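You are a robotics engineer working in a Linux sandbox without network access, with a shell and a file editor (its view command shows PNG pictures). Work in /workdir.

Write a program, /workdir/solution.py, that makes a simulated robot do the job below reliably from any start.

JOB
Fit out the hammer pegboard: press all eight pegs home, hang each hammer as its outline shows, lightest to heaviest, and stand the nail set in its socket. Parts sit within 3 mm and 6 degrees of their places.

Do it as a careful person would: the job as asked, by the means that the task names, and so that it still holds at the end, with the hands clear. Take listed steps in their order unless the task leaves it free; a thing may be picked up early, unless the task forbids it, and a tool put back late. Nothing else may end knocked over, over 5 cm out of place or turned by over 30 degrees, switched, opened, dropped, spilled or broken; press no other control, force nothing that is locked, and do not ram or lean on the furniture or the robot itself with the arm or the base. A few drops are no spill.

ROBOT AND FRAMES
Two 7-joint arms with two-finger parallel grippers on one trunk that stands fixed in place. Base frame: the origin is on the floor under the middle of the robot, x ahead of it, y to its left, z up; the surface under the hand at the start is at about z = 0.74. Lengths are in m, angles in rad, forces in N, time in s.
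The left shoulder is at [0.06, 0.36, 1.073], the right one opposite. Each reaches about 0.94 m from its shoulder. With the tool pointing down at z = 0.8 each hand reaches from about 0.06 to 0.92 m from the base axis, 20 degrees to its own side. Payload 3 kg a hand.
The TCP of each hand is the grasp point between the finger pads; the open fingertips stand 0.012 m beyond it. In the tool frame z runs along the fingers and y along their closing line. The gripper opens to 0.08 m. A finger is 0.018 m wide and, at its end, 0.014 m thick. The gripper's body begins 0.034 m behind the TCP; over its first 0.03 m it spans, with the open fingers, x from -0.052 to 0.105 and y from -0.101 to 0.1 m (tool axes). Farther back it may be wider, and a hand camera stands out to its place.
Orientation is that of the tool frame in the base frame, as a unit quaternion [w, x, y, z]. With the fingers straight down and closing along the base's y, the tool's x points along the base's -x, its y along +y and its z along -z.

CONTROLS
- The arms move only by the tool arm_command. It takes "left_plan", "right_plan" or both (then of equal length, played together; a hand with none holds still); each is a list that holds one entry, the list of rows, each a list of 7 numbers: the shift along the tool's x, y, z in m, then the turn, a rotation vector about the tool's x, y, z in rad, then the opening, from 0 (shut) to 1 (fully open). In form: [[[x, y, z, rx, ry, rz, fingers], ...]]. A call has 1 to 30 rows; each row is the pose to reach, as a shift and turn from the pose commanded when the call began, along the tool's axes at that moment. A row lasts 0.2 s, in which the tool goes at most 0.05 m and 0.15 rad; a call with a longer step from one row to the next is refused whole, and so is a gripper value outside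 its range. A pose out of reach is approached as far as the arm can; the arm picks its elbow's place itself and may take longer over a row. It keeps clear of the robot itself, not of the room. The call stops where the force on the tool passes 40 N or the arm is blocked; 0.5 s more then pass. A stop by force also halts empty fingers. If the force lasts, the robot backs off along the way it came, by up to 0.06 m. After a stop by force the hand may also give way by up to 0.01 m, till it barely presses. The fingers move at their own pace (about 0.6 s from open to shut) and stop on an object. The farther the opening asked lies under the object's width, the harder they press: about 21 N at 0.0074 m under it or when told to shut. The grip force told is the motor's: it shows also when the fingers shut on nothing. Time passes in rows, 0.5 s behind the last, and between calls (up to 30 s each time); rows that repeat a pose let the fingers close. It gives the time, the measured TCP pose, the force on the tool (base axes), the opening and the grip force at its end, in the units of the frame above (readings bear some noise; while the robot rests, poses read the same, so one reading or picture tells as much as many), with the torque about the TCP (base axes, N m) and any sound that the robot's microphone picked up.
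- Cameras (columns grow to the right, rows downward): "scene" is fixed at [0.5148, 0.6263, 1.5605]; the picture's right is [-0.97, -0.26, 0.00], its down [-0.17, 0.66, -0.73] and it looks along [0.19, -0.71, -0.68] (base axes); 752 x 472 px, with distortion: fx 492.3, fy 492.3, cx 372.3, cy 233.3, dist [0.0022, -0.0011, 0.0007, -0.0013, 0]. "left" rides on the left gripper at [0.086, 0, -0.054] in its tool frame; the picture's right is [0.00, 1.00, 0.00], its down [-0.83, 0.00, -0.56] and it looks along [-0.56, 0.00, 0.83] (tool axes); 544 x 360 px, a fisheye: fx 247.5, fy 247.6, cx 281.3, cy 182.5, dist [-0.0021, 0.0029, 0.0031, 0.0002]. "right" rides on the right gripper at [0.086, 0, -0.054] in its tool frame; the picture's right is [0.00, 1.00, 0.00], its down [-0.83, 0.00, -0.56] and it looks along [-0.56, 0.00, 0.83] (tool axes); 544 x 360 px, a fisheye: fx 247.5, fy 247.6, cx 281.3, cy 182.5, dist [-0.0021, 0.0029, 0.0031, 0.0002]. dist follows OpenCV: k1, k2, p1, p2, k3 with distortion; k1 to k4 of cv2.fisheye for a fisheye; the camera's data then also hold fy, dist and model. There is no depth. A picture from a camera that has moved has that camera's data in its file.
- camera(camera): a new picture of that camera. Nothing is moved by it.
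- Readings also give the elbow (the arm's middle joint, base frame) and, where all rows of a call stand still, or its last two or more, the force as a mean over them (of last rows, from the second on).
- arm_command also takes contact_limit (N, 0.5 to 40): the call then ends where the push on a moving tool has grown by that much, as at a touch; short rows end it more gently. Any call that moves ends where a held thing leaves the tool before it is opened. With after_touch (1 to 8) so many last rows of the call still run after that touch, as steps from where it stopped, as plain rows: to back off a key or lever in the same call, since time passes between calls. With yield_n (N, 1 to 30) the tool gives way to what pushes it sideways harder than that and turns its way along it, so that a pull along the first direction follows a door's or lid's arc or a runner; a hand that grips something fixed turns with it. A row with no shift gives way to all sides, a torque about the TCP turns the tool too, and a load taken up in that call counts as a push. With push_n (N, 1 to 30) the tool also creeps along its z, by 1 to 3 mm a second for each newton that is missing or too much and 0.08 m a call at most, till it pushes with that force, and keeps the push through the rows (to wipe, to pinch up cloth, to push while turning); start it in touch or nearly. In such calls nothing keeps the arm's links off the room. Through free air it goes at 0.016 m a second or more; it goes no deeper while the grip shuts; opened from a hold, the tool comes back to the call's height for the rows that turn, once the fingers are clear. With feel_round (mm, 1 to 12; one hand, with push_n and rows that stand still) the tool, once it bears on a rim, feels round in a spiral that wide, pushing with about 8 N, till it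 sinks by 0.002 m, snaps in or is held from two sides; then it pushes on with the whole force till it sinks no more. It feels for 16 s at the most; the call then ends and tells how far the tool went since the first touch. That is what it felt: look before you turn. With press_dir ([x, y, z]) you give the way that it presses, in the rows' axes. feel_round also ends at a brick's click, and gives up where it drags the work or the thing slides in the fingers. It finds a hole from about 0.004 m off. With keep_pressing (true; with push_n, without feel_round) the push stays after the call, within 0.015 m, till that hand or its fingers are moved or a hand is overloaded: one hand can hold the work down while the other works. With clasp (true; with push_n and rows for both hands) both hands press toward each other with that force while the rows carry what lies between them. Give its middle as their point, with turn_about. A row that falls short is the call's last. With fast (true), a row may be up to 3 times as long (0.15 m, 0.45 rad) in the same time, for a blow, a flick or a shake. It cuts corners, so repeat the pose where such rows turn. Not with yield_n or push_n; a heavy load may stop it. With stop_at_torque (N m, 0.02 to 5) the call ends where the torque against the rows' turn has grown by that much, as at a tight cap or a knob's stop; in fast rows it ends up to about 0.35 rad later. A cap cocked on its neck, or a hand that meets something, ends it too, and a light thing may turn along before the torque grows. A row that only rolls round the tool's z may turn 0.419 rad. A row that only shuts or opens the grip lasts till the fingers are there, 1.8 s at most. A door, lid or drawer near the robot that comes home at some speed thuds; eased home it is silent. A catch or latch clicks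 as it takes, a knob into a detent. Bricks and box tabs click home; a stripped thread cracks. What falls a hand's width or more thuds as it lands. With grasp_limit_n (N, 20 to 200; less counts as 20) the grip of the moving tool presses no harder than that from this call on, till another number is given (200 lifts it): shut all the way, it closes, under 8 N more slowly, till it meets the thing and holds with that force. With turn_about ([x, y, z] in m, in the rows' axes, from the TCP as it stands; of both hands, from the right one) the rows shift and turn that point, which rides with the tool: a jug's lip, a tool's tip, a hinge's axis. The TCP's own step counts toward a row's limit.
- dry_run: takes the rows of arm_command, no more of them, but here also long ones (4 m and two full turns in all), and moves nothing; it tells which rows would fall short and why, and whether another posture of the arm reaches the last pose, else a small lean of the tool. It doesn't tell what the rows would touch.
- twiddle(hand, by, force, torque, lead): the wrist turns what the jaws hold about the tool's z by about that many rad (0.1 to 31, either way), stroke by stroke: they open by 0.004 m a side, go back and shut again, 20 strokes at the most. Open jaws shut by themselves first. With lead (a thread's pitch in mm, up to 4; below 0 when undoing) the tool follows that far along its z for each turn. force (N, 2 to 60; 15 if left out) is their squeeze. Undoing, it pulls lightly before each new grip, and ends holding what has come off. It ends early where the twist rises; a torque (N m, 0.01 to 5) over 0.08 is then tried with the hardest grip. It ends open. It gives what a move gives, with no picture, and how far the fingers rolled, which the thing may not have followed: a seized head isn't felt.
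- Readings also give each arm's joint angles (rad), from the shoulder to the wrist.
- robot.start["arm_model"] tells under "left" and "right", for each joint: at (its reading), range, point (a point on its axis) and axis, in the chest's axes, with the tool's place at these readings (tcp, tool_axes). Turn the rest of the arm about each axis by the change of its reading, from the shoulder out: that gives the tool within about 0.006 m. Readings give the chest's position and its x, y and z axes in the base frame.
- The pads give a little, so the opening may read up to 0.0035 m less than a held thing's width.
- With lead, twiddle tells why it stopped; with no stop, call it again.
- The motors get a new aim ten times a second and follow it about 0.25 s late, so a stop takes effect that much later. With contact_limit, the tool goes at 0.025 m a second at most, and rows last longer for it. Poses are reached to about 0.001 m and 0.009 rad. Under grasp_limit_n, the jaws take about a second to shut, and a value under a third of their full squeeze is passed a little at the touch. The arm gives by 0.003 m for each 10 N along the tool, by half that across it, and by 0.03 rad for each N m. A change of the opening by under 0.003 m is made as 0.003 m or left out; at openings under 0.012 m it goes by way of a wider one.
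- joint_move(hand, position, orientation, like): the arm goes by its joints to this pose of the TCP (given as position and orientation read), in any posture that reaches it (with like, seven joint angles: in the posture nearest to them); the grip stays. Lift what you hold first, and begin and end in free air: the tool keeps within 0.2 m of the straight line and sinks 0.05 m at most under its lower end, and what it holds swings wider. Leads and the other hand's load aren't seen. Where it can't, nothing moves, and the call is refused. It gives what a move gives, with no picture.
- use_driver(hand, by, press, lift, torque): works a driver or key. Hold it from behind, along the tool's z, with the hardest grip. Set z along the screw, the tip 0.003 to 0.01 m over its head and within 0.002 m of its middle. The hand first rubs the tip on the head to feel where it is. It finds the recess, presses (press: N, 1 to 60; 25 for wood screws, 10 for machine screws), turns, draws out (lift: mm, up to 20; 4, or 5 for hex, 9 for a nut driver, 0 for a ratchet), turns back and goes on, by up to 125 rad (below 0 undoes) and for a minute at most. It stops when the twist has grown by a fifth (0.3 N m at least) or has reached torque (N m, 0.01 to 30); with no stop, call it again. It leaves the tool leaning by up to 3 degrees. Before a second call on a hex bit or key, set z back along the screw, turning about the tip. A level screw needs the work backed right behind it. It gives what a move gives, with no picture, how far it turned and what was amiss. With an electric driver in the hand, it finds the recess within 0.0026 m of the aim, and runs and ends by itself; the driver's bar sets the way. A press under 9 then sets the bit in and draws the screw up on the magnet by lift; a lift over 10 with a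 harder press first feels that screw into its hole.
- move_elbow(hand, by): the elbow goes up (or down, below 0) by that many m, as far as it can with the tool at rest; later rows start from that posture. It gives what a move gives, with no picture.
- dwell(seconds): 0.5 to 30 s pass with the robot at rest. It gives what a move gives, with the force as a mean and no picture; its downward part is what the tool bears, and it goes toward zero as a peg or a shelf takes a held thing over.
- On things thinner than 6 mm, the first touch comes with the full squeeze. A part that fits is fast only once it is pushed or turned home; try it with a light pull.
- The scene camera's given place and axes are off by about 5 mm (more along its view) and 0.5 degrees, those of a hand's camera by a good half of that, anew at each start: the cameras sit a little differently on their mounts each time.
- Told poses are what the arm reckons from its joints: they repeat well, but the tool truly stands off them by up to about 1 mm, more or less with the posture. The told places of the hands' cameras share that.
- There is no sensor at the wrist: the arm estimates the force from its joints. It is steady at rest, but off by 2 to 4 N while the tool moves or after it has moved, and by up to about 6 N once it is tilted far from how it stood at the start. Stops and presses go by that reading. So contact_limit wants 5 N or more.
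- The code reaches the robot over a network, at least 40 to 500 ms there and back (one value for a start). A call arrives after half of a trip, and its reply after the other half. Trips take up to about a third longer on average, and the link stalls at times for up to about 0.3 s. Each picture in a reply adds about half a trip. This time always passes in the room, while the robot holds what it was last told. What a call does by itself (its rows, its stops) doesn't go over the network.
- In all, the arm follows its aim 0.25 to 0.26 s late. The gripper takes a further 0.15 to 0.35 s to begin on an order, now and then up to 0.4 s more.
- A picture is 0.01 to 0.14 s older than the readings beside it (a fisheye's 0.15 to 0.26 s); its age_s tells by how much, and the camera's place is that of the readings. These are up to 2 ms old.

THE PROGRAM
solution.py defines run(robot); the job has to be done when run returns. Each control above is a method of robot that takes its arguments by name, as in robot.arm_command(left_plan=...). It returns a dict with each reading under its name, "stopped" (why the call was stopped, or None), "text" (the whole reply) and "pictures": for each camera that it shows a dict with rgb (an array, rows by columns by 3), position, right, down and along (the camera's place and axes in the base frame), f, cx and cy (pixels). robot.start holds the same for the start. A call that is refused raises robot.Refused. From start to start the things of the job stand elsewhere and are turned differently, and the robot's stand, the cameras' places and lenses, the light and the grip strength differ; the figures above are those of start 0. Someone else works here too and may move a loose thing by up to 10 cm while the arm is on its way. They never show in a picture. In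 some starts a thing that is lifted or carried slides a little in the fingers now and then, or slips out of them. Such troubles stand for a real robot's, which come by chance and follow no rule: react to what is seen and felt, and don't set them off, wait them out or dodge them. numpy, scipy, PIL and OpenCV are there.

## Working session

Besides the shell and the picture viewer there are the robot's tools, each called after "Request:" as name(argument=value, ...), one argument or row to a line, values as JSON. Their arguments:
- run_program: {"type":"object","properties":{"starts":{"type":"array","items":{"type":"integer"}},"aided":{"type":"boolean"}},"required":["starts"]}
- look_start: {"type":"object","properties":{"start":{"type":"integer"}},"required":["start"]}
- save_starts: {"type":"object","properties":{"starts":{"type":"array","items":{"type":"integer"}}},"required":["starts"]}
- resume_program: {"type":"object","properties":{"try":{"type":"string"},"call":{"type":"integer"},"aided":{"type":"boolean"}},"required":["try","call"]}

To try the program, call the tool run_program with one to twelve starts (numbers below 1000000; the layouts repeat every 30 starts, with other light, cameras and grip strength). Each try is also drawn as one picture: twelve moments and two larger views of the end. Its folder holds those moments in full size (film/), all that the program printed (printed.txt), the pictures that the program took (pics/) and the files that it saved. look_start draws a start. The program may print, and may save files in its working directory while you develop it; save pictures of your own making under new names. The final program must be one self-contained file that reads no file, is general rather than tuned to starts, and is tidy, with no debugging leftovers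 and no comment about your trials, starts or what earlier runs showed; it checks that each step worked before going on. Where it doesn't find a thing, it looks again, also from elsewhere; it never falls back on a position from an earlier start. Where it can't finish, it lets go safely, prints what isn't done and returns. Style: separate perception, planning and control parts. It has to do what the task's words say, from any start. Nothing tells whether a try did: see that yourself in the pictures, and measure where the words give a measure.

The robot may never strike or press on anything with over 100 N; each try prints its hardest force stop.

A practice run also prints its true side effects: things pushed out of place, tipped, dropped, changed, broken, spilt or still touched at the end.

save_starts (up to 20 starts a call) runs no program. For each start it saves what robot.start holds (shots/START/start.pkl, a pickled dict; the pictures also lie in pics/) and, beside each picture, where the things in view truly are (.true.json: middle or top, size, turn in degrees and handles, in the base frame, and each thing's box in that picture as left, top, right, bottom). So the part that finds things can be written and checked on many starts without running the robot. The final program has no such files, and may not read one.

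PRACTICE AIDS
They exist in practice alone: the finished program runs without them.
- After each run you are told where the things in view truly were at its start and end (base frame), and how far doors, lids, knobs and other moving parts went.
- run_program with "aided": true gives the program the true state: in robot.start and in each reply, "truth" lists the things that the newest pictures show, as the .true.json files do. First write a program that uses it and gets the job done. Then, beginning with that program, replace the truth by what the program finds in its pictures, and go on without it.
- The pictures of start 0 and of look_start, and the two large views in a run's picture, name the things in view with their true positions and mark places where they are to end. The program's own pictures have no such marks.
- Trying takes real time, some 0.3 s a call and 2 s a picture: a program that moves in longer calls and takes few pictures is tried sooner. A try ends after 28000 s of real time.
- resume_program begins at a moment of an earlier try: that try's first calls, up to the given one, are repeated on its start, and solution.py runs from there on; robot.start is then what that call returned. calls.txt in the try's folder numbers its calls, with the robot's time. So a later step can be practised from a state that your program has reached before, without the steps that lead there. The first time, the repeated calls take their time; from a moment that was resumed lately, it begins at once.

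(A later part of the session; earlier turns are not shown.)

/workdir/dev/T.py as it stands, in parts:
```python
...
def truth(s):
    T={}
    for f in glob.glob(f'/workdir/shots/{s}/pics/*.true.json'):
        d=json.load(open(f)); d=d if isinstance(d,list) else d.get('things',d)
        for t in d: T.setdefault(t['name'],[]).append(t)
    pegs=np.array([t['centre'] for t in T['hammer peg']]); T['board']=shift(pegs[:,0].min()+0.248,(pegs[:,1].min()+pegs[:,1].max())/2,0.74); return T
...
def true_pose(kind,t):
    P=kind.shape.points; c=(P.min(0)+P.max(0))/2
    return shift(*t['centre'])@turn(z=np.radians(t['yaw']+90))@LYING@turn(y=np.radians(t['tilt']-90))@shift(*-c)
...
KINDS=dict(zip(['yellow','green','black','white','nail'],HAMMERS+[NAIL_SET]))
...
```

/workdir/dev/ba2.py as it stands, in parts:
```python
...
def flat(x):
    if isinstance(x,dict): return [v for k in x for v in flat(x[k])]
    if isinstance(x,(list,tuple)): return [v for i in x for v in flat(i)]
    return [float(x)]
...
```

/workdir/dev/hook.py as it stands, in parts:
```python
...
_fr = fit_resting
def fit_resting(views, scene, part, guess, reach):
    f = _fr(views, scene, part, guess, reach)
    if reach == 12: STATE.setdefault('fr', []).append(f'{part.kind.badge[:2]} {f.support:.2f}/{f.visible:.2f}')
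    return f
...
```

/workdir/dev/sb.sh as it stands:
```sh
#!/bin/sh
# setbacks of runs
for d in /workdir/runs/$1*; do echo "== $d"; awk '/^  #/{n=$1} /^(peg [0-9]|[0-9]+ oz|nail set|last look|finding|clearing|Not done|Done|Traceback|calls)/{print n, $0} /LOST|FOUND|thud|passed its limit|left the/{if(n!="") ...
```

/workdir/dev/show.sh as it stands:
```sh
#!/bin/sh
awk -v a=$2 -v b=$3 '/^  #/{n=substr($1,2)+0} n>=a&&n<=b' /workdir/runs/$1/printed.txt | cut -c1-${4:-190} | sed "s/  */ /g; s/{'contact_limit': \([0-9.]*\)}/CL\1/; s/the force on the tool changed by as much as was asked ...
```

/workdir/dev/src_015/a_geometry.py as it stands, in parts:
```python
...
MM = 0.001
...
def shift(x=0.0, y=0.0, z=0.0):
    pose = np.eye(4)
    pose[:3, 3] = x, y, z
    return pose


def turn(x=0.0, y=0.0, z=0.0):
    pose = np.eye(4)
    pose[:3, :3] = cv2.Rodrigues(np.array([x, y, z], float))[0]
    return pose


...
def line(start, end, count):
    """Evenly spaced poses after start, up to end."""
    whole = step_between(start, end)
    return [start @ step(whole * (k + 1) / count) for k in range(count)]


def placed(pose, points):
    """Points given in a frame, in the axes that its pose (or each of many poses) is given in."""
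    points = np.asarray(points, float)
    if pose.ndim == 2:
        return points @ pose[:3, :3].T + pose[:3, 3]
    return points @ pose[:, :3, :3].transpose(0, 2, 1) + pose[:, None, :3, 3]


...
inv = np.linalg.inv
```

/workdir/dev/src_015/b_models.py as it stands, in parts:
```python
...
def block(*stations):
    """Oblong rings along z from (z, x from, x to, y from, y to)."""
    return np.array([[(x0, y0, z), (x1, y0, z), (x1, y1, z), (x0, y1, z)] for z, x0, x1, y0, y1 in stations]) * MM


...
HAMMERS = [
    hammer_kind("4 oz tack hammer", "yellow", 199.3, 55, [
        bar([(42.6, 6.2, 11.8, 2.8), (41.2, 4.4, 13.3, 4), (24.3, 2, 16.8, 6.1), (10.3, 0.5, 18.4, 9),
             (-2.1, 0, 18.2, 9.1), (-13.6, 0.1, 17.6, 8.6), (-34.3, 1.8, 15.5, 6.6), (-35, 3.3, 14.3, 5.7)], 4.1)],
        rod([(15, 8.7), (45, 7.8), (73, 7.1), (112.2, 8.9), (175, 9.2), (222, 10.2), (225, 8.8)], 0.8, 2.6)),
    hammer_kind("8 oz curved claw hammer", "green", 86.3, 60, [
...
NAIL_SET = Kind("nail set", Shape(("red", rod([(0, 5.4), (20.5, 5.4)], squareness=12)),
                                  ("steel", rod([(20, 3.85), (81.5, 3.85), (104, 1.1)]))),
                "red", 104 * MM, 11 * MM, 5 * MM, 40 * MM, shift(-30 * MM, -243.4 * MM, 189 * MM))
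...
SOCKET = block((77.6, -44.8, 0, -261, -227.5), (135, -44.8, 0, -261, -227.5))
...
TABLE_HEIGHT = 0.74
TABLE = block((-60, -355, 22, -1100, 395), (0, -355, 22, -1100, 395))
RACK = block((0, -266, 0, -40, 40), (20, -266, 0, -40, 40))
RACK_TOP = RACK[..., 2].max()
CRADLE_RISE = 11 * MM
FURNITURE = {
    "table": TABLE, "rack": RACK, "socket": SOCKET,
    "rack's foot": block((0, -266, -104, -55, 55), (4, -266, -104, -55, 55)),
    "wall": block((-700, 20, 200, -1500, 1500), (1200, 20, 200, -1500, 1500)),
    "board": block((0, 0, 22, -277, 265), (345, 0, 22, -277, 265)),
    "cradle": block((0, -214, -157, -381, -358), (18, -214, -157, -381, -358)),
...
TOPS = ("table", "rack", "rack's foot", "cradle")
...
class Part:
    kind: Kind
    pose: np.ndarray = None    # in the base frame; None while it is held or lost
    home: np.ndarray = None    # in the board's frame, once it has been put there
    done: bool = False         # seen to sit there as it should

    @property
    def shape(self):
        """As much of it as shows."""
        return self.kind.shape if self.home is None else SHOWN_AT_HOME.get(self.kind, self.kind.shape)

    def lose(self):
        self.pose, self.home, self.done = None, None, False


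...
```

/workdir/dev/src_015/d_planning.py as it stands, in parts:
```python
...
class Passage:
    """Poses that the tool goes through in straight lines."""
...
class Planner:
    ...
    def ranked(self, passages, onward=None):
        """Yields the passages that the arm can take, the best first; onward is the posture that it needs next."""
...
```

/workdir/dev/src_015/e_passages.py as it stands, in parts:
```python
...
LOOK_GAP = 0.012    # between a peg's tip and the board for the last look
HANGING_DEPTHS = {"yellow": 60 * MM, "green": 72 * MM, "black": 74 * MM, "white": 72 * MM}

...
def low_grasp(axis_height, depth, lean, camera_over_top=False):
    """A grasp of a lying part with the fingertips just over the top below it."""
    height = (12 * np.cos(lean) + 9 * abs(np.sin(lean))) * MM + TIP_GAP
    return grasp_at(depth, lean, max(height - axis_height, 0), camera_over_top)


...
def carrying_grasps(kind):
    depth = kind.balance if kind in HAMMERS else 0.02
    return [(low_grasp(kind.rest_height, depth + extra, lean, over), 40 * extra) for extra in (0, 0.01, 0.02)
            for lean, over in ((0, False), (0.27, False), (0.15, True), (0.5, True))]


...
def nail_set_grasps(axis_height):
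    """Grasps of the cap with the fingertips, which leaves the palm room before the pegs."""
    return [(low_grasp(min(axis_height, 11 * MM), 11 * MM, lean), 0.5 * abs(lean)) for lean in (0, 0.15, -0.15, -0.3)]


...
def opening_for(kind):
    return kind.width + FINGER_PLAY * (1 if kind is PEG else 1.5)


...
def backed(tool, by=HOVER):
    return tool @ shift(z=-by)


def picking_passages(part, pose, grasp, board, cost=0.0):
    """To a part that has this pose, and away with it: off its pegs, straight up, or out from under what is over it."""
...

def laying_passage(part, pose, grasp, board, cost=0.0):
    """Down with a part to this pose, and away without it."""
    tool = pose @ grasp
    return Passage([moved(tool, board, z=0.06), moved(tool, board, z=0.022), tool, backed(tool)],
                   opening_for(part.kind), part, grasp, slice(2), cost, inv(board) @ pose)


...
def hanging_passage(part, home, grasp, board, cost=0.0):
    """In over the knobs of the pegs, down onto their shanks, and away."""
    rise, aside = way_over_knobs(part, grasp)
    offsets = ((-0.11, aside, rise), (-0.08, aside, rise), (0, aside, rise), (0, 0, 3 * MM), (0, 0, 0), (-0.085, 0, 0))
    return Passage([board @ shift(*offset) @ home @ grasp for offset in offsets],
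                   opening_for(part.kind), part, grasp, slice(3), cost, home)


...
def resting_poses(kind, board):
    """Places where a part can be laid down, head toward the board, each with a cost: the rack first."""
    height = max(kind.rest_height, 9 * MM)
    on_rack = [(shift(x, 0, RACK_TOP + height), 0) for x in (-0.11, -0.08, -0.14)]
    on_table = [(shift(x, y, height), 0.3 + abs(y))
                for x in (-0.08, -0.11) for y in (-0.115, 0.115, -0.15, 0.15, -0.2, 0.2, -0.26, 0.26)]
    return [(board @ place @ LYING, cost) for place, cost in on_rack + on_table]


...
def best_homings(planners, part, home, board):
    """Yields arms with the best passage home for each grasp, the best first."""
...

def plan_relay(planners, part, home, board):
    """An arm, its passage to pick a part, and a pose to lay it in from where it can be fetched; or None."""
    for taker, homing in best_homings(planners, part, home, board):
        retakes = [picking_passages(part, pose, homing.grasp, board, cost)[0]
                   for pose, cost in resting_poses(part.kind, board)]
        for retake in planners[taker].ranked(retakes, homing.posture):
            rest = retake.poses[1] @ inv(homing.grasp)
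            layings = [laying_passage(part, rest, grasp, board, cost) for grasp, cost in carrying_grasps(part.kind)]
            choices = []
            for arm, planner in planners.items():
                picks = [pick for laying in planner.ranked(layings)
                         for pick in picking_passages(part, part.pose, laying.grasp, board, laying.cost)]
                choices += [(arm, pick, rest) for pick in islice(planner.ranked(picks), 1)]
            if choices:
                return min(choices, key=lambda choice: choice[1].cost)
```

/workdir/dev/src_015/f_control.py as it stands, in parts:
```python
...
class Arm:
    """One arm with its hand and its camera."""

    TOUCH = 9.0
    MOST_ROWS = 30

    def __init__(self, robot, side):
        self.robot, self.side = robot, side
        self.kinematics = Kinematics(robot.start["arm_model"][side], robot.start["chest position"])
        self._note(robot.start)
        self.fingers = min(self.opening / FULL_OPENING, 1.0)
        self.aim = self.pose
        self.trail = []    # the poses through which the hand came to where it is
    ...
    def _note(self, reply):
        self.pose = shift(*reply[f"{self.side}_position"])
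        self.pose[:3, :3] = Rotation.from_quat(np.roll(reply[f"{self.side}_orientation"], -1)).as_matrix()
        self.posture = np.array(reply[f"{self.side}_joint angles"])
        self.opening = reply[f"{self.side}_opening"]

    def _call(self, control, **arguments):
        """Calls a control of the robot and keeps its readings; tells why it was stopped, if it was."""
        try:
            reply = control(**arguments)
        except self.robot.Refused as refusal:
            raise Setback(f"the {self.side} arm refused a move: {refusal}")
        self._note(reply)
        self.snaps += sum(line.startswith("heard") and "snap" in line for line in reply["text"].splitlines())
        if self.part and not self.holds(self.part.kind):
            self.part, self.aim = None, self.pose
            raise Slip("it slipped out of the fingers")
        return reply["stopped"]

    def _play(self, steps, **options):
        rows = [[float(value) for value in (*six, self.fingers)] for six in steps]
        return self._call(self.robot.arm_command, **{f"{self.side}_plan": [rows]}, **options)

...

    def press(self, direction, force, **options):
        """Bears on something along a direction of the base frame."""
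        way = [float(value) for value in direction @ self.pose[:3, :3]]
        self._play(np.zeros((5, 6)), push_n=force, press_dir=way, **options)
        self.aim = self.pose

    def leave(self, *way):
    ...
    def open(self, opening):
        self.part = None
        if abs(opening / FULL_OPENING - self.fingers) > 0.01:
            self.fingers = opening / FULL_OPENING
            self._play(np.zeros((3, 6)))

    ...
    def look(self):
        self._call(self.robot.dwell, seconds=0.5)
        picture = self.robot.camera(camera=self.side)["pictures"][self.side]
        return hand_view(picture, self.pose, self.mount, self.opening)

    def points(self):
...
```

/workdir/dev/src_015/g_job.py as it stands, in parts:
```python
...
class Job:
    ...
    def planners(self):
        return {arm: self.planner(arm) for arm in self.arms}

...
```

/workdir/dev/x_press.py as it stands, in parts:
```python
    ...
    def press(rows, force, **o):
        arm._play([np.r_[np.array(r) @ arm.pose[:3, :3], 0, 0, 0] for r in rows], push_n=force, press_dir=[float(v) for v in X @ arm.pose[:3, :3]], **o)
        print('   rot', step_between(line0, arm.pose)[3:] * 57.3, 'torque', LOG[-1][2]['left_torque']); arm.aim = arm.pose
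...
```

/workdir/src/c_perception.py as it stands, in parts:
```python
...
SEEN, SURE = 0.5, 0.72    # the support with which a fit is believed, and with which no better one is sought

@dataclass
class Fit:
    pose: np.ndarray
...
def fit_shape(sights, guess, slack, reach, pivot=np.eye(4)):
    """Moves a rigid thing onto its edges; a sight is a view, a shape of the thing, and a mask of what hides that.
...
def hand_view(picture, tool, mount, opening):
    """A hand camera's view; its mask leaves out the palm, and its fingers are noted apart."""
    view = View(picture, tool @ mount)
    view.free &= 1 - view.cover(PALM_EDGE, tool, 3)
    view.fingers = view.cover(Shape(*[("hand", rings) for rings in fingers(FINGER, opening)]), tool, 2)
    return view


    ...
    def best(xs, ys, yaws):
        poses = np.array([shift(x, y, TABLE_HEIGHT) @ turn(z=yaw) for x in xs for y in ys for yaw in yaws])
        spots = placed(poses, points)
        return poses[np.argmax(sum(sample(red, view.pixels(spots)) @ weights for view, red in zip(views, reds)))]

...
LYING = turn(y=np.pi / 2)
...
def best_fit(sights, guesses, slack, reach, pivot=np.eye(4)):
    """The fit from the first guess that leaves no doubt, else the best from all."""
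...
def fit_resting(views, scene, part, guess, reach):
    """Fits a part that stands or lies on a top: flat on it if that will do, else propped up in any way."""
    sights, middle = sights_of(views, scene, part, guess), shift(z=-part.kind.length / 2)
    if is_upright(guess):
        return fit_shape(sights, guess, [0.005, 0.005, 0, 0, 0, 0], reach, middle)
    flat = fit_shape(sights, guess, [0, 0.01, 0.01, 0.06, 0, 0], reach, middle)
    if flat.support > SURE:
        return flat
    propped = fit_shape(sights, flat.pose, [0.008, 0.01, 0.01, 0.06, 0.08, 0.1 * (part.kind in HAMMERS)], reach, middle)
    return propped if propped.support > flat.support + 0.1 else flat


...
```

Request:
resume_program(
  try="014_start2",
  call=137,
  aided=true,
)

```text
start 2: the program crashed; ended at 305 s after 4 calls; force stops 0; side effects: hb peg5 is still touched; picture: runs/016_start2/film.png
truly, at the start (base frame, m): yellow tack hammer middle [0.679, -0.157, 0.748], turned -93.0 degrees; green curved claw hammer middle [0.727, -0.294, 0.751], turned -87.0 degrees; black straight claw hammer middle [0.682, 0.272, 0.752], turned -79.0 degrees; white cross peen hammer middle [0.704, 0.111, 0.753], turned -86.0 degrees; nail set middle [0.684, -0.384, 0.756], turned -90.0 degrees; hammer peg middle [0.622, 0.009, 0.782], turned -90.0 degrees; hammer peg middle [0.622, -0.039, 0.782], turned -90.0 degrees; hammer peg middle [0.664, 0.009, 0.782], turned -90.0 degrees; hammer peg middle [0.664, -0.039, 0.782], turned -90.0 degrees; hammer peg middle [0.706, 0.009, 0.782], turned -90.0 degrees; hammer peg middle [0.706, -0.039, 0.782], turned -90.0 degrees; hammer peg middle [0.748, 0.009, 0.782], turned -90.0 degrees; hammer peg middle [0.748, -0.039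, 0.782], turned -90.0 degrees
truly, at the end (base frame, m): yellow tack hammer middle [0.679, -0.157, 0.748], turned -93.0 degrees; green curved claw hammer middle [0.727, -0.294, 0.751], turned -87.0 degrees; black straight claw hammer middle [0.682, 0.272, 0.752], turned -79.0 degrees; white cross peen hammer middle [0.704, 0.111, 0.753], turned -86.0 degrees; nail set middle [0.684, -0.384, 0.756], turned -90.0 degrees; hammer peg middle [0.848, 0.164, 1.008], turned 90.0 degrees; hammer peg middle [0.848, 0.206, 1.008], turned -90.0 degrees; hammer peg middle [0.848, 0.095, 1.006], turned 91.0 degrees; hammer peg middle [0.848, 0.048, 1.001], turned 91.0 degrees; hammer peg middle [0.848, -0.045, 1.001], turned 92.0 degrees; hammer peg middle [0.706, -0.039, 0.782], turned -90.0 degrees; hammer peg middle [0.748, 0.009, 0.782], turned -90.0 degrees; hammer peg middle [0.748, -0.039, 0.782], turned -90.0 degrees
  #1 t=301 arm_c l [ 846.   -47.3 1001.7] F[-27.6, 5.0, 4.3] o9.4 {'push_n': 28}  ['heard: snap']
   rot [-0.1 -0.2  0.1] torque [0.01, 0.05, 0.17]
  #2 t=302 arm_c l [ 846.   -47.1 1001.7] F[-24.8, -1.2, 4.5] o9.4   
  #3 t=303 arm_c l [ 846.   -46.8 1001.7] F[-22.5, -5.9, 4.0] o9.4   
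  #4 t=304 arm_c l [ 846.1  -46.8 1001.8] F[-20.5, -8.5, 1.9] o9.4   
Traceback (most recent call last):
  File "solution.py", line 1720, in run
    arm.glide(shift(*-d) @ arm.pose)
    ~~~~~~~~~^^^^^^^^^^^^^^^^^^^^^^^
  File "solution.py", line 1186, in glide
    self._reach(goal, pace)
    ~~~~~~~~~~~^^^^^^^^^^^^
  File "solution.py", line 1181, in _reach
    raise Setback(f"the {self.side} hand fell short of its aim ({stopped or 'out of reach'})")
<run_path>.Setback: the left hand fell short of its aim (out of reach)
```

```bash
cd /workdir; dev/sb.sh 014 | cut -c1-170; cat dev/q3.py
```

```text
== /workdir/runs/014_start0
  1 #175 update black LOST 
  1 #205 update black FOUND err [-0.3 -4.   1. ] truth [695. 205. 752.] yaw -90.0 tilt 90
  7 #276 4 oz tack hammer: it doesn't sit right
  1 #400 8 oz curved claw hammer: things lie otherwise than they did
  2 #444 8 oz curved claw hammer: it doesn't sit right
  1 #478 8 oz curved claw hammer: it met a peg on its way in
  1 #490 8 oz curved claw hammer: no way home in that grasp
  2 #511 8 oz curved claw hammer: it doesn't sit right
  1 #540 12 oz straight claw hammer: things lie otherwise than they did
  7 #585 16 oz cross peen hammer: no grasp takes it home
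  1 #611 nail set: it doesn't sit right
  7 #637 16 oz cross peen hammer: no grasp takes it home
  1 #653 Not done: 16 oz cross peen hammer.
  1 #653 calls 653 t 1440.6 cpu 870.052359081
== /workdir/runs/014_start1
  2 #257 4 oz tack hammer: it doesn't sit right
  7 #344 8 oz curved claw hammer: it doesn't sit right
  1 #468 update black LOST 
  1 #468 12 oz straight claw hammer: it is not where it was
  1 #471 update black FOUND err [-1.3 -0.5  1. ] truth [675. 218. 752.] yaw -79.0 tilt 90
  1 #618 Done: the pegs, the hammers and the nail set are home.
  1 #618 calls 618 t 1245.4 cpu 101.345071332
== /workdir/runs/014_start11
  2 #194 update black LOST 
  2 #240 4 oz tack hammer: it doesn't sit right
  1 #284 update black LOST 
  1 #315 update black FOUND err [-0.8 -0.8  1. ] truth [688. 172. 752.] yaw -84.0 tilt 90
  1 #394 16 oz cross peen hammer: things lie otherwise than they did
 13 #394 16 oz cross peen hammer: no grasp takes it home
  1 #448 Not done: 16 oz cross peen hammer.
  1 #448 calls 448 t 872.0 cpu 739.945786441
== /workdir/runs/014_start2
  1 #143 peg 5 from the left: it doesn't sit right
  1 #176 peg 6 from the left: it didn't go into its hole
  7 #253 4 oz tack hammer: no grasp takes it home
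  7 #301 8 oz curved claw hammer: it doesn't sit right
  2 #421 12 oz straight claw hammer: things lie otherwise than they did
  1 #491 nail set: things lie otherwise than they did
  6 #491 nail set: no grasp takes it home
  1 #511 4 oz tack hammer: things lie otherwise than they did
  3 #535 4 oz tack hammer: it doesn't sit right
  1 #600 nail set: things lie otherwise than they did
  6 #600 nail set: no grasp takes it home
  1 #616 Not done: nail set.
  1 #616 calls 616 t 1463.7 cpu 495.933787699
exec(open('/workdir/dev/T.py').read())
def true_scene(s):
    T=truth(s); b=T['board']; parts=[Part(PEG,b@p) for p in RACK_PLACES]
    for key,k in KINDS.items():
        t=[T[n][0] for n in T if key in n][0]; parts.append(Part(k,true_pose(k,t)))
    return Scene(b,parts)
def sim(s):
    S=start(s); K={h:Kinematics(S['arm_model'][h],S['chest position']) for h in('left','right')}
    Q={h:np.array(S[h+'_joint angles']) for h in K}
    PK={h:K[h].solve((shift(0.35,0.5*(1 if h=='left' else -1),1.2)@turn(y=np.pi))[None],Q[h][None],30,0.6)[0][0] for h in K}
    sc=true_scene(s); o=f'{s}:'; t0=time.time(); Q=dict(PK)
    def planners():
        P={}
        for h in K:
            r=Room(sc); g='left' if h=='right' else 'right'; r.add_arm(K[g],PK[g]); P[h]=Planner(K[h],Q[h],r)
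        return P
    def go(h,p,load=None):
        g='left' if h=='right' else 'right'
        bad=''
        if norm(Q[g]-PK[g])>0.01:
            if planners()[g].route(PK[g],hand_points(0.04)) is None: bad+='!park'
            Q[g]=PK[g]
        pts=hand_points(p.opening)
        if load: pts=np.vstack([pts,placed(inv(p.grasp),load.kind.skin)])
        r=planners()[h].route(p.posture,pts)
        if r is None: bad+='!route'; pickle.dump((s,h,Q[h],p.posture,pts,sc.board,[(x.kind.badge,x.pose,x.done) for x in sc.parts]),open(f'/tmp/route{s}_{int(time.time())%1000}.pkl','wb')); print(h,Q[h].round(2),p.posture.round(2))
        q=p.posture[None]
        for T in p.poses: q=K[h].solve(T[None],q,6)[0]
        Q[h]=q[0]; return bad
    def finish(h,pick,home):
        part=pick.part; bad=go(h,pick); part.pose=None
        p=planners()[h].best(homing_passages(part,home,pick.grasp,sc.board))
        if not p: return 'NOHOME'
        bad+=go(h,p,part); part.pose=sc.board@home; part.home=home; part.done=True
        return f'{h[0]}{pick.cost:.1f}/{p.cost:.1f}{bad}'+('' if part.kind is PEG else f' g{planners()[h].gap(p)*1000:.1f}')
    for home in PEG_HOMES[::-1 if sc.board[1,3]>0 else 1]:
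        pl=plan_fetch(planners(),[p for p in sc.parts if p.kind is PEG and p.home is None],home,sc.board)
        o+=' '+(finish(*pl,home) if pl else 'NONE')
    for part in sc.parts[8:]:
        home=part.kind.home; o+=f' | {part.kind.badge}'
        pl=plan_fetch(planners(),[part],home,sc.board)
        if not pl:
            r=plan_relay(planners(),part,home,sc.board)
            if not r: o+=' NORELAY'; continue
            h,pick,rest=r; bad=go(h,pick); part.pose=None
            p=planners()[h].best([laying_passage(part,rest,pick.grasp,sc.board)]); bad+=go(h,p,part); part.pose=rest
            o+=f' relay {h[0]}{pick.cost:.1f}{bad} {((inv(sc.board)@rest)[:2,3]*1000).round()}'
            pl=plan_fetch(planners(),[part],home,sc.board)
        o+=' '+(finish(*pl,home) if pl else 'NONE')
    return o+f' {time.time()-t0:.0f}s'
if __name__=='__main__':
    from multiprocessing import Pool
    with Pool(2) as P:
        for o in P.imap(sim,[int(a) for a in sys.argv[1:]]): print(o,flush=True)
```

```bash
cd /workdir; dev/show.sh 014_start11 386 398 200 | head -40; dev/show.sh 014_start0 583 587 | head -20; sed -i 's/for lean, over in ((0, False), (0.27, False), (0.15, True), (0.5, True))\]/for lean, over in ((0, False), (0.15, True), (0.5, True))]/' src/e_passages.py; (time OMP_NUM_THREADS=1 timeout 570 python3 dev/q3.py $(seq 0 29)) 2>&1 | cut -d'|' -f1- | sed -E 's/^([0-9]+):( [lr][0-9.]+\/[0-9.]+){8}/\1:/'
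```

```text
 #386 t=708 arm_c l [ 639.8 -115.2 776.6] F[-0.9, 0.7, 0.6] o43.2 
 #387 t=710 arm_c l [ 613.5 -114.8 841.5] F[-0.1, 0.3, 0.1] o43.2 
plan_fetch right white cost 0.75 (0.3s)
 #388 t=712 arm_c r [ 349.9 -500.2 1199.6] F[-0.4, -0.9, -0.3] o43.7 
 #389 t=714 joint l [525.4 90.3 960.9] F[-0.1, -0.8, 0.6] o43.2 
 #390 t=715 joint l [ 448.6 269.4 1065.6] F[-1.8, -1.4, 0.9] o43.2 
 #391 t=717 joint l [ 349.7 500.7 1200.2] F[-0.8, -0.5, 1.4] o43.2 
 #392 t=719 joint r [ 453.4 -355.9 1064.6] F[0.8, 0.0, -1.7] o43.7 
 #393 t=720 joint r [ 544.9 -227.3 944.3] F[0.9, -1.2, 1.4] o43.7 
 #394 t=722 joint r [ 624.5 -114.7 839.8] F[0.1, -0.1, 1.8] o43.7 
seen ['wh 0.51/0.89', 're 0.00/0.00']
update white [ 3.3 1.4 -0.5 -1. -4. 0.5] err [26.1 1.4 -1.7] truth [ 582. -119. 766.] yaw -89.0 tilt 84
gap -3.3
16 oz cross peen hammer: things lie otherwise than they did
plan_fetch None (0.4s)
plan_relay None (43.0s)
16 oz cross peen hammer: no grasp takes it home
plan_fetch None (0.5s)
plan_relay None (41.4s)
16 oz cross peen hammer: no grasp takes it home
plan_fetch None (0.4s)
plan_relay None (48.4s)
16 oz cross peen hammer: no grasp takes it home
plan_fetch None (0.6s)
plan_relay None (48.7s)
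16 oz cross peen hammer: no grasp takes it home
plan_fetch None (0.4s)
plan_relay None (41.9s)
16 oz cross peen hammer: no grasp takes it home
plan_fetch None (0.5s)
plan_relay None (42.7s)
16 oz cross peen hammer: no grasp takes it home
plan_fetch right red cost 0.85 (0.2s)
 #397 t=754 arm_c r [ 624.5 -114.8 839.7] F[0.4, -0.3, 1.7] o34.8 
 #398 t=756 joint r [ 670.2 -299.9 834.8] F[0.2, 0.0, 0.6] o34.8 
 #583 t=1245 arm_c r [ 850.1 -116. 954.7] F[1.1, -4.6, -0.9] o20.6 CL5 
 #584 t=1247 arm_c r [ 850.1 -116. 954.6] F[0.4, -4.2, 3.7] o43.6 
 #585 t=1250 arm_c r [ 765.1 -116.1 954.7] F[1.1, -4.6, 3.4] o43.6 
fit_board s=0.84 v=0.21 [870.7 -61.8 740.4] yaw 0.14 (0.1s)
fit_placed black s=0.88 v=0.56 off [ 0.1 0.6 -0.8 -0.4 -0.7 -1.1] err [0.3 4.3 0.6] truth [ 854. -122. 900.] yaw -89.0 tilt 1 (0.0s)
plan_fetch None (0.4s)
plan_relay None (37.3s)
16 oz cross peen hammer: no grasp takes it home
plan_fetch None (0.7s)
plan_relay None (53.0s)
16 oz cross peen hammer: no grasp takes it home
plan_fetch None (0.7s)
plan_relay None (45.8s)
16 oz cross peen hammer: no grasp takes it home
plan_fetch None (0.5s)
plan_relay None (53.7s)
16 oz cross peen hammer: no grasp takes it home
plan_fetch None (0.5s)
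plan_relay None (54.6s)
16 oz cross peen hammer: no grasp takes it home
0: | yellow relay r1.2 [-140.    0.] l0.7/0.7 g4.2 | green NORELAY | black relay l1.2 [-140.    0.] r0.7/1.1 g2.9 | white r1.9/1.1 g3.2 | red r1.0/1.2 g6.0 58s
1: | yellow l1.6/0.8 g4.2 | green relay r2.1 [-140.    0.] r0.5/0.9 g3.3 | black relay l1.1 [-140.    0.] r0.7/1.1 g2.9 | white r1.3/1.0 g3.4 | red r1.0/1.2 g6.0 25s
2: | yellow l1.6/0.8 g4.2 | green NORELAY | black l1.0/1.1 g2.9 | white r1.6/1.0 g3.4 | red r1.0/0.9 g6.0 56s
3: | yellow l1.0/0.8 g4.2 | green relay r2.0 [-140.    0.] r0.5/1.0 g3.3 | black l0.9/1.1 g2.9 | white r1.2/1.0 g3.4 | red r1.0/0.9 g6.0 22s
4: | yellow l1.1/0.8 g4.2 | green relay r1.9 [-140.    0.] l0.7/1.0 g3.3 | black l1.0/1.1 g2.9 | white NORELAY | red r0.9/0.8 g6.0 48s
5: | yellow relay r1.3 [-140.    0.] l0.7/0.8 g4.2 | green relay r2.6 [-140.    0.] l0.7/0.9 g3.3 | black l0.9/1.1 g2.9 | white r2.1/1.1 g3.2 | red r1.0/0.9 g6.0 24s
6: | yellow l1.8/0.8 g4.2 | green r0.8/1.0 g3.3 | black l0.9/1.1 g2.9 | white r2.0/1.0 g3.4 | red r1.0/0.9 g6.0 21s
7: | yellow l1.1/0.8 g4.2 | green r1.0/1.2 g3.0 | black l0.9/1.1 g2.9 | white r1.3/1.0 g3.4 | red r1.0/0.9 g6.0 22s
8: | yellow l1.2/0.8 g4.2 | green r1.0/1.0 g3.3 | black l0.9/1.1 g2.9 | white r1.2/1.0 g3.4 | red r1.0/0.9 g6.0 21s
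9: | yellow relay r1.3 [-140.    0.] l0.7/0.8 g4.2 | green r0.8/1.0 g3.3 | black l0.9/1.1 g2.9 | white r1.6/1.0 g3.4 | red r1.0/0.9 g6.0 25s
10: | yellow relay r1.3 [-140.    0.] l0.7/0.8 g4.2 | green relay r1.9 [-140.    0.] l0.7/0.9 g3.3 | black l1.0/1.1 g2.9 | white r1.3/1.0 g3.4 | red r1.0/0.9 g6.0 26s
11: | yellow r0.9/0.9 g4.2 | green r0.9/1.1 g3.0 | black relay l1.2 [-140.    0.] r0.8/1.1 g2.9 | white r1.5/1.1 g3.2 | red r1.0/1.4 g6.0 24s
12: | yellow relay r1.3 [-140.    0.] l0.7/0.7 g4.2 | green r0.9/1.0 g3.3 | black relay l1.1 [-140.    0.] r0.7/1.1 g2.9 | white r1.3/1.0 g3.4 | red r1.0/1.2 g6.0 25s
13: | yellow l1.0/0.8 g4.2 | green r0.8/1.2 g3.0 | black l0.9/1.1 g2.9 | white r1.3/1.0 g3.4 | red r1.0/0.9 g6.0 22s
14: | yellow relay r1.4 [-140.    0.] l0.7/0.8 g4.2 | green r0.8/1.2 g3.0 | black l0.9/1.1 g2.9 | white r1.3/1.0 g3.4 | red r1.0/0.9 g6.0 29s
15: | yellow relay r1.2 [-140.    0.] l0.8/0.8 g4.2 | green r0.9/1.1 g3.3 | black relay l1.2 [-140.    0.] r0.8/1.1 g2.9 | white r1.4/1.1 g3.4 | red r1.0/1.4 g6.0 27s
16: | yellow l1.4/0.9 g4.2 | green relay r2.0 [-140.    0.] l0.8/1.0 g3.3 | black l1.0/1.2 g2.9 | white relay l1.3 [-140.    0.] r0.8/0.9 g3.4 | red r1.0/0.7 g6.0 32s
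17: | yellow relay r1.2 [-140.    0.] l0.7/0.8 g4.2 | green relay r1.2 [-140.    0.] l0.7/1.0 g3.3 | black relay l1.2 [-140.    0.] r0.7/1.1 g2.9 | white relay l1.3 [-140.    0.] r0.8/1.0 g3.4 | red r1.0/0.9 g6.0 47s
18: | yellow l1.1/0.9 g4.2 | green relay r2.6 [-140.    0.] l0.8/1.0 g3.3 | black l1.1/1.2 g2.9 | white relay l0.9 [-140.    0.] r0.8/0.9 g3.4 | red r1.0/0.7 g6.0 38s
19: | yellow relay r1.3 [-140.    0.] l0.7/0.8 g4.2 | green NORELAY | black l1.0/1.1 g2.9 | white r1.6/1.0 g3.4 | red r1.0/0.9 g6.0 75s
20: | yellow relay r1.1 [-140.    0.] l0.7/0.8 g4.2 | green relay r1.3 [-140.    0.] l0.7/1.0 g3.3 | black relay l1.2 [-140.    0.] r0.7/1.1 g2.9 | white r1.7/1.1 g3.2 | red r1.0/0.9 g6.0 36s
21: | yellow l1.1/0.8 g4.2 | green r0.8/1.0 g3.3 | black l0.9/1.1 g2.9 | white relay l1.2 [-140.    0.] r0.8/1.0 g3.4 | red r1.0/0.9 g6.0 28s
22: | yellow relay r1.3 [-140.    0.] l0.7/0.8 g4.2 | green r0.8/1.0 g3.3 | black l0.9/1.1 g2.9 | white relay l1.8 [-140.    0.] r0.8/1.0 g3.4 | red r1.0/0.9 g6.0 26s
23: | yellow l0.9/0.8 g4.2 | green relay r1.1 [-140.    0.] l0.8/1.0 g3.3 | black l1.0/1.1 g2.9 | white l1.2/1.2 g3.4 | red r1.0/0.7 g6.0 22s
24: | yellow relay r1.1 [-140.    0.] l0.7/0.8 g4.2 | green relay r1.0 [-140.    0.] l0.7/1.0 g3.3 | black relay l1.2 [-140.    0.] r0.7/1.1 g2.9 | white r1.4/1.0 g3.4 | red r1.0/0.9 g6.0 27s
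25: | yellow relay r1.3 [-140.    0.] l0.7/0.7 g4.2 | green r1.1/1.0 g3.3 | black relay l1.2 [-140.    0.] r0.7/1.1 g2.9 | white r1.3/1.0 g3.4 | red r1.0/1.2 g6.0 25s
26: | yellow relay r1.3 [-140.    0.] l0.7/0.7 g4.2 | green r0.8/1.1 g3.0 | black relay l1.2 [-140.    0.] r0.7/1.1 g2.9 | white NORELAY | red r1.0/1.2 g6.0 58s
27: | yellow l1.1/0.8 g4.2 | green r0.8/1.0 g3.3 | black l0.9/1.1 g2.9 | white r1.3/1.0 g3.4 | red r1.0/0.9 g6.0 23s
28: | yellow l1.4/0.8 g4.2 | green NORELAY | black l1.0/1.1 g2.9 | white relay l1.3 [-140.    0.] r0.8/1.0 g3.4 | red r1.0/0.9 g6.0 50s
29: | yellow relay r1.3 [-140.    0.] l0.7/0.8 g4.2 | green r0.8/1.0 g3.3 | black l0.9/1.1 g2.9 | white r1.6/1.0 g3.4 | red r1.0/0.9 g6.0 18s

real	8m12.441s
user	15m43.605s
sys	0m28.263s
```

```bash
cd /workdir; python3 - <<'E'
def sub(p, old, new):
    s=open(p).read(); assert s.count(old)==1, (p, old, s.count(old)); open(p,'w').write(s.replace(old,new))
B,C,D,E,F,G=[f'src/{n}.py' for n in 'b_models c_perception d_planning e_passages f_control g_job'.split()]

# ---- models
sub(B, '''    done: bool = False         # seen to sit there as it should
''','''    done: bool = False         # seen to sit there as it should
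    placings: int = 0          # how often it has been put there
''')
sub(B, '''@dataclass
class Scene:''','''def top_under(x, y):
    """The height of what a thing lies on at this point of the board's frame."""
    boxes = [(FURNITURE[name].min((0, 1)), FURNITURE[name].max((0, 1))) for name in ("rack", "rack's foot")]
    return max([high[2] for low, high in boxes if low[0] < x < high[0] and low[1] < y < high[1]], default=0.0)


@dataclass
class Scene:''')
E
grep -n "CRADLE\|cradle" src/*.py; python3 - <<'E'
exec(open('/workdir/dev/T.py').read())
import collections
for key,k in KINDS.items():
    R=[]
    for s in range(30):
        T=truth(s); t=[T[n][0] for n in T if key in n][0]; p=inv(T['board'])@true_pose(k,t)
        R.append(np.r_[p[:3,3]*1000,placed(p,(0,0,-k.balance))[2]*1000,t['yaw'],t['tilt']])
    R=np.array(R); print(key,k.rest_height,R.min(0).round(1),R.max(0).round(1)); print('   ys',np.sort(R[:,1]).round())
E
```

```text
src/b_models.py:138:CRADLE_RISE = 11 * MM
src/b_models.py:144:    "cradle": block((0, -214, -157, -381, -358), (18, -214, -157, -381, -358)),
src/b_models.py:149:TOPS = ("table", "rack", "rack's foot", "cradle")
src/c_perception.py:327:    heights = (0, RACK_TOP, CRADLE_RISE) if part.kind is NAIL_SET else (0, RACK_TOP)
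yellow 0.0091 [-106.5 -177.     8.     8.  -110.    90. ] [ -17.5 -113.1    8.     8.   -80.    90. ]
   ys [-177. -175. -171. -160. -159. -158. -157. -156. -155. -155. -152. -150. -143. -139. -137. -136. -135. -135. -134. -132. -132. -131. -130. -127. -127. -127. -124. -122. -119. -113.]
green 0.0116 [ -88.1 -298.8   11.    11.  -101.    90. ] [ -16.2 -247.8   11.    11.   -80.    90. ]
   ys [-299. -299. -294. -291. -290. -290. -290. -289. -289. -286. -284. -278. -273. -271. -271. -270. -270. -267. -267. -266. -266. -264. -262. -261. -260. -258. -250. -249. -248. -248.]
black 0.0132 [-73.9 241.4  12.   12.  -99.   90. ] [-21.2 322.8  12.   12.  -79.   90. ]
   ys [241. 245. 259. 260. 260. 271. 273. 276. 276. 277. 285. 285. 286. 287. 288. 294. 297. 297. 302. 305. 308. 309. 313. 314. 315. 318. 321. 321. 322. 323.]
white 0.016100000000000003 [ -95.2   85.    15.1   14.2 -102.    89. ] [ -0.6 165.6  15.1  14.2 -72.   89. ]
   ys [ 85.  92.  95.  97. 103. 106. 107. 109. 111. 113. 115. 118. 119. 124. 126. 127. 128. 135. 136. 137. 140. 148. 151. 152. 154. 157. 161. 162. 163. 166.]
nail 0.005 [-134. -369.   16.   16.  -90.   90.] [-134. -369.   16.   16.  -90.   90.]
   ys [-369. -369. -369. -369. -369. -369. -369. -369. -369. -369. -369. -369. -369. -369. -369. -369. -369. -369. -369. -369. -369. -369. -369. -369. -369. -369. -369. -369. -369. -369.]
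```

```bash
cd /workdir; python3 - <<'E'
def sub(p, old, new):
    s=open(p).read(); assert s.count(old)==1, (p, old, s.count(old)); open(p,'w').write(s.replace(old,new))
B,C,D,E,F,G=[f'src/{n}.py' for n in 'b_models c_perception d_planning e_passages f_control g_job'.split()]

sub(B, '''    boxes = [(FURNITURE[name].min((0, 1)), FURNITURE[name].max((0, 1))) for name in ("rack", "rack's foot")]
    return max([high[2] for low, high in boxes if low[0] < x < high[0] and low[1] < y < high[1]], default=0.0)
''','''    spans = [(FURNITURE[name].min((0, 1)), FURNITURE[name].max((0, 1)), height) for name, height in TOPS.items()]
    return max([height for low, high, height in spans if low[0] < x < high[0] and low[1] < y < high[1]], default=0.0)
''')
sub(B, 'CRADLE_RISE = 11 * MM\n', '')
sub(B, 'RACK_TOP = RACK[..., 2].max()\n', '')
sub(B, '''TOPS = ("table", "rack", "rack's foot", "cradle")''', '''TOPS = {"table": 0.0, "rack": 20 * MM, "rack's foot": 4 * MM, "cradle": 11 * MM}    # the heights at which they bear''')
sub(B, '''RACK = block((0, -266, 0, -40, 40), (20, -266, 0, -40, 40))
''','')
sub(B, '''TABLE = block((-60, -355, 22, -1100, 395), (0, -355, 22, -1100, 395))
''','')
sub(B, '''    "table": TABLE, "rack": RACK, "socket": SOCKET,
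''','''    "table": block((-60, -355, 22, -1100, 395), (0, -355, 22, -1100, 395)),
    "socket": SOCKET,
    "rack": block((0, -266, 0, -40, 40), (20, -266, 0, -40, 40)),
''')
sub(E, 'RACK_TOP + height', 'TOPS["rack"] + height')

# ---- perception
sub(C, '''def fit_resting(views, scene, part, guess, reach):''','''def laid_flat(board, kind, pose):
    """The pose of a lying part that has the same heading and lies flat on the top under it."""
    local = inv(board) @ pose @ shift(z=-kind.balance)
    x, y, _ = local[:3, 3]
    heading = turn(z=np.arctan2(local[1, 2], local[0, 2]))
    return board @ shift(x, y, top_under(x, y) + kind.rest_height) @ heading @ LYING @ shift(z=kind.balance)


def fit_resting(views, scene, part, guess, reach):''')
sub(C, '''    flat = fit_shape(sights, guess, [0, 0.01, 0.01, 0.06, 0, 0], reach, middle)
    if flat.support > SURE:
        return flat
    propped = fit_shape(sights, flat.pose, [0.008, 0.01, 0.01, 0.06, 0.08, 0.1 * (part.kind in HAMMERS)], reach, middle)
    return propped if propped.support > flat.support + 0.1 else flat
''','''    flat = fit_shape(sights, laid_flat(scene.board, part.kind, guess), [0, 0.01, 0.01, 0.06, 0, 0], reach, middle)
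    if flat.support > SURE:
        return flat
    slack = [0.008, 0.01, 0.01, 0.06, 0.08, 0.1 * (part.kind in HAMMERS)]
    propped = best_fit(sights, [flat.pose, guess], slack, reach, middle)
    return propped if propped.support > flat.support + 0.15 else flat
''')
sub(C, '''    heights = (0, RACK_TOP, CRADLE_RISE) if part.kind is NAIL_SET else (0, RACK_TOP)
''','''    heights = [TOPS[name] for name in ["table", "rack"] + ["cradle"] * (part.kind is NAIL_SET)]
''')

# ---- passages
sub(E, '''    return [(low_grasp(min(axis_height, 11 * MM), 11 * MM, lean), 0.5 * abs(lean)) for lean in (0, 0.15, -0.15, -0.3)]
''','''    return [(low_grasp(min(axis_height, 11 * MM), depth * MM, lean), 0.5 * abs(lean) + cost)
            for depth, cost in ((11, 0), (8, 0.3)) for lean in (0, 0.15, -0.15, -0.3)]
''')
sub(E, '''def laying_passage(''','''def dragging_passages(part, board):
    """To the handle of a lying hammer, back with it along the top, and away without it."""
    passages = []
    for depth, lean, over, length in product((0.11, 0.14, 0.17), (0, 0.4), (False, True), (0.07, 0.05, 0.03)):
        grasp, rest = low_grasp(part.kind.rest_height, depth, lean, over), part.pose @ shift(z=-length)
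        if placed(inv(board) @ rest, (0, 0, -part.kind.balance))[0] > FURNITURE["table"][..., 0].min() + 0.12:
            poses = [backed(part.pose @ grasp), part.pose @ grasp, rest @ grasp, backed(rest @ grasp)]
            passages.append(Passage(poses, opening_for(part.kind), part, grasp, slice(1, 3), depth + lean - 20 * length))
    return passages


def laying_passage(''')
sub(E, '''    return [Passage([board @ shift''' if False else '''    return Passage([board @ shift(*offset) @ home @ grasp for offset in offsets],
''','''    return Passage([board @ shift(*offset) @ home @ HANDLE_OUT @ grasp for offset in offsets],
''')
sub(E, '''HANGING_DEPTHS =''','''HANDLE_OUT = shift(z=-0.02) @ turn(y=0.02) @ shift(z=0.02)    # keeps the handle off the board till it is let go
HANGING_DEPTHS =''')
s=open(E).read(); s=s[:s.index('def plan_relay')]+'''def best_choice(planners, passages):
    """The arm and the passage that are best for it, or None."""
    choices = [(arm, planner.best(passages)) for arm, planner in planners.items()]
    return min([choice for choice in choices if choice[1]], key=lambda choice: choice[1].cost, default=None)


def plan_relay(planners, part, home, board):
    """An arm, its passage to pick a part, and a pose to lay it in from where it can be fetched; or None."""
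    picks = [(arm, planner.best(picking_passages(part, part.pose, grasp, board, cost)))
             for arm, planner in planners.items() for grasp, cost in carrying_grasps(part.kind)]
    picks = sorted([choice for choice in picks if choice[1]], key=lambda choice: choice[1].cost)
    for taker, homing in best_homings(planners, part, home, board) if picks else ():
        retakes = [picking_passages(part, pose, homing.grasp, board, cost)[0]
                   for pose, cost in resting_poses(part.kind, board)]
        for retake in planners[taker].ranked(retakes, homing.posture):
            rest = retake.poses[1] @ inv(homing.grasp)
            for arm, pick in picks:
                if planners[arm].best([laying_passage(part, rest, pick.grasp, board)]):
                    return arm, pick, rest
'''
open(E,'w').write(s)
sub('src/a_geometry.py','islice, ','')

# ---- control
sub(F, '''        self._note(reply)
        self.snaps += sum(line.startswith("heard") and "snap" in line for line in reply["text"].splitlines())
''','''        self._note(reply)
        self._listen(reply)
''')
sub(F, '''    def _call(self''','''    def _listen(self, reply):
        self.snaps += sum(text.startswith("heard") and "snap" in text for text in reply["text"].splitlines())

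    def _call(self''')
sub(F, '''        picture = self.robot.camera(camera=self.side)["pictures"][self.side]
        return hand_view(picture, self.pose, self.mount, self.opening)
''','''        reply = self.robot.camera(camera=self.side)
        self._listen(reply)
        return hand_view(reply["pictures"][self.side], self.pose, self.mount, self.opening)
''')
sub(F, '''    def press(self, direction, force, **options):
        """Bears on something along a direction of the base frame."""
        way = [float(value) for value in direction @ self.pose[:3, :3]]
        self._play(np.zeros((5, 6)), push_n=force, press_dir=way, **options)
        self.aim = self.pose
''','''    def press(self, direction, force, rows=5, aside=np.zeros(3), **options):
        """Bears on something along a direction while shifting aside, both in the base frame."""
        way = [float(value) for value in direction @ self.pose[:3, :3]]
        shares = np.minimum(np.linspace(0, 2, rows), 1)[:, None]
        self._play(shares * np.r_[aside @ self.pose[:3, :3], 0, 0, 0], push_n=force, press_dir=way, **options)
        self.aim = self.pose

    def snap_in(self, direction):
        """Presses till a snap is heard, straightening the push where the arm gave way sideways; tells whether it was."""
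        snaps, start = self.snaps, self.pose
        self.press(direction, 28, rows=15)
        if self.snaps == snaps:
            drift = (self.pose - start)[:3, 3]
            self.press(direction, 30, rows=30, aside=-1.3 * (drift - direction * (drift @ direction)))
        return self.snaps > snaps
''')
sub(F, "    TOUCH = 9.0\n", "")
E
grep -n "RACK_TOP\|CRADLE\|TABLE\b" src/*.py dev/hook.py dev/resume.py
```

```text
(no output)
```

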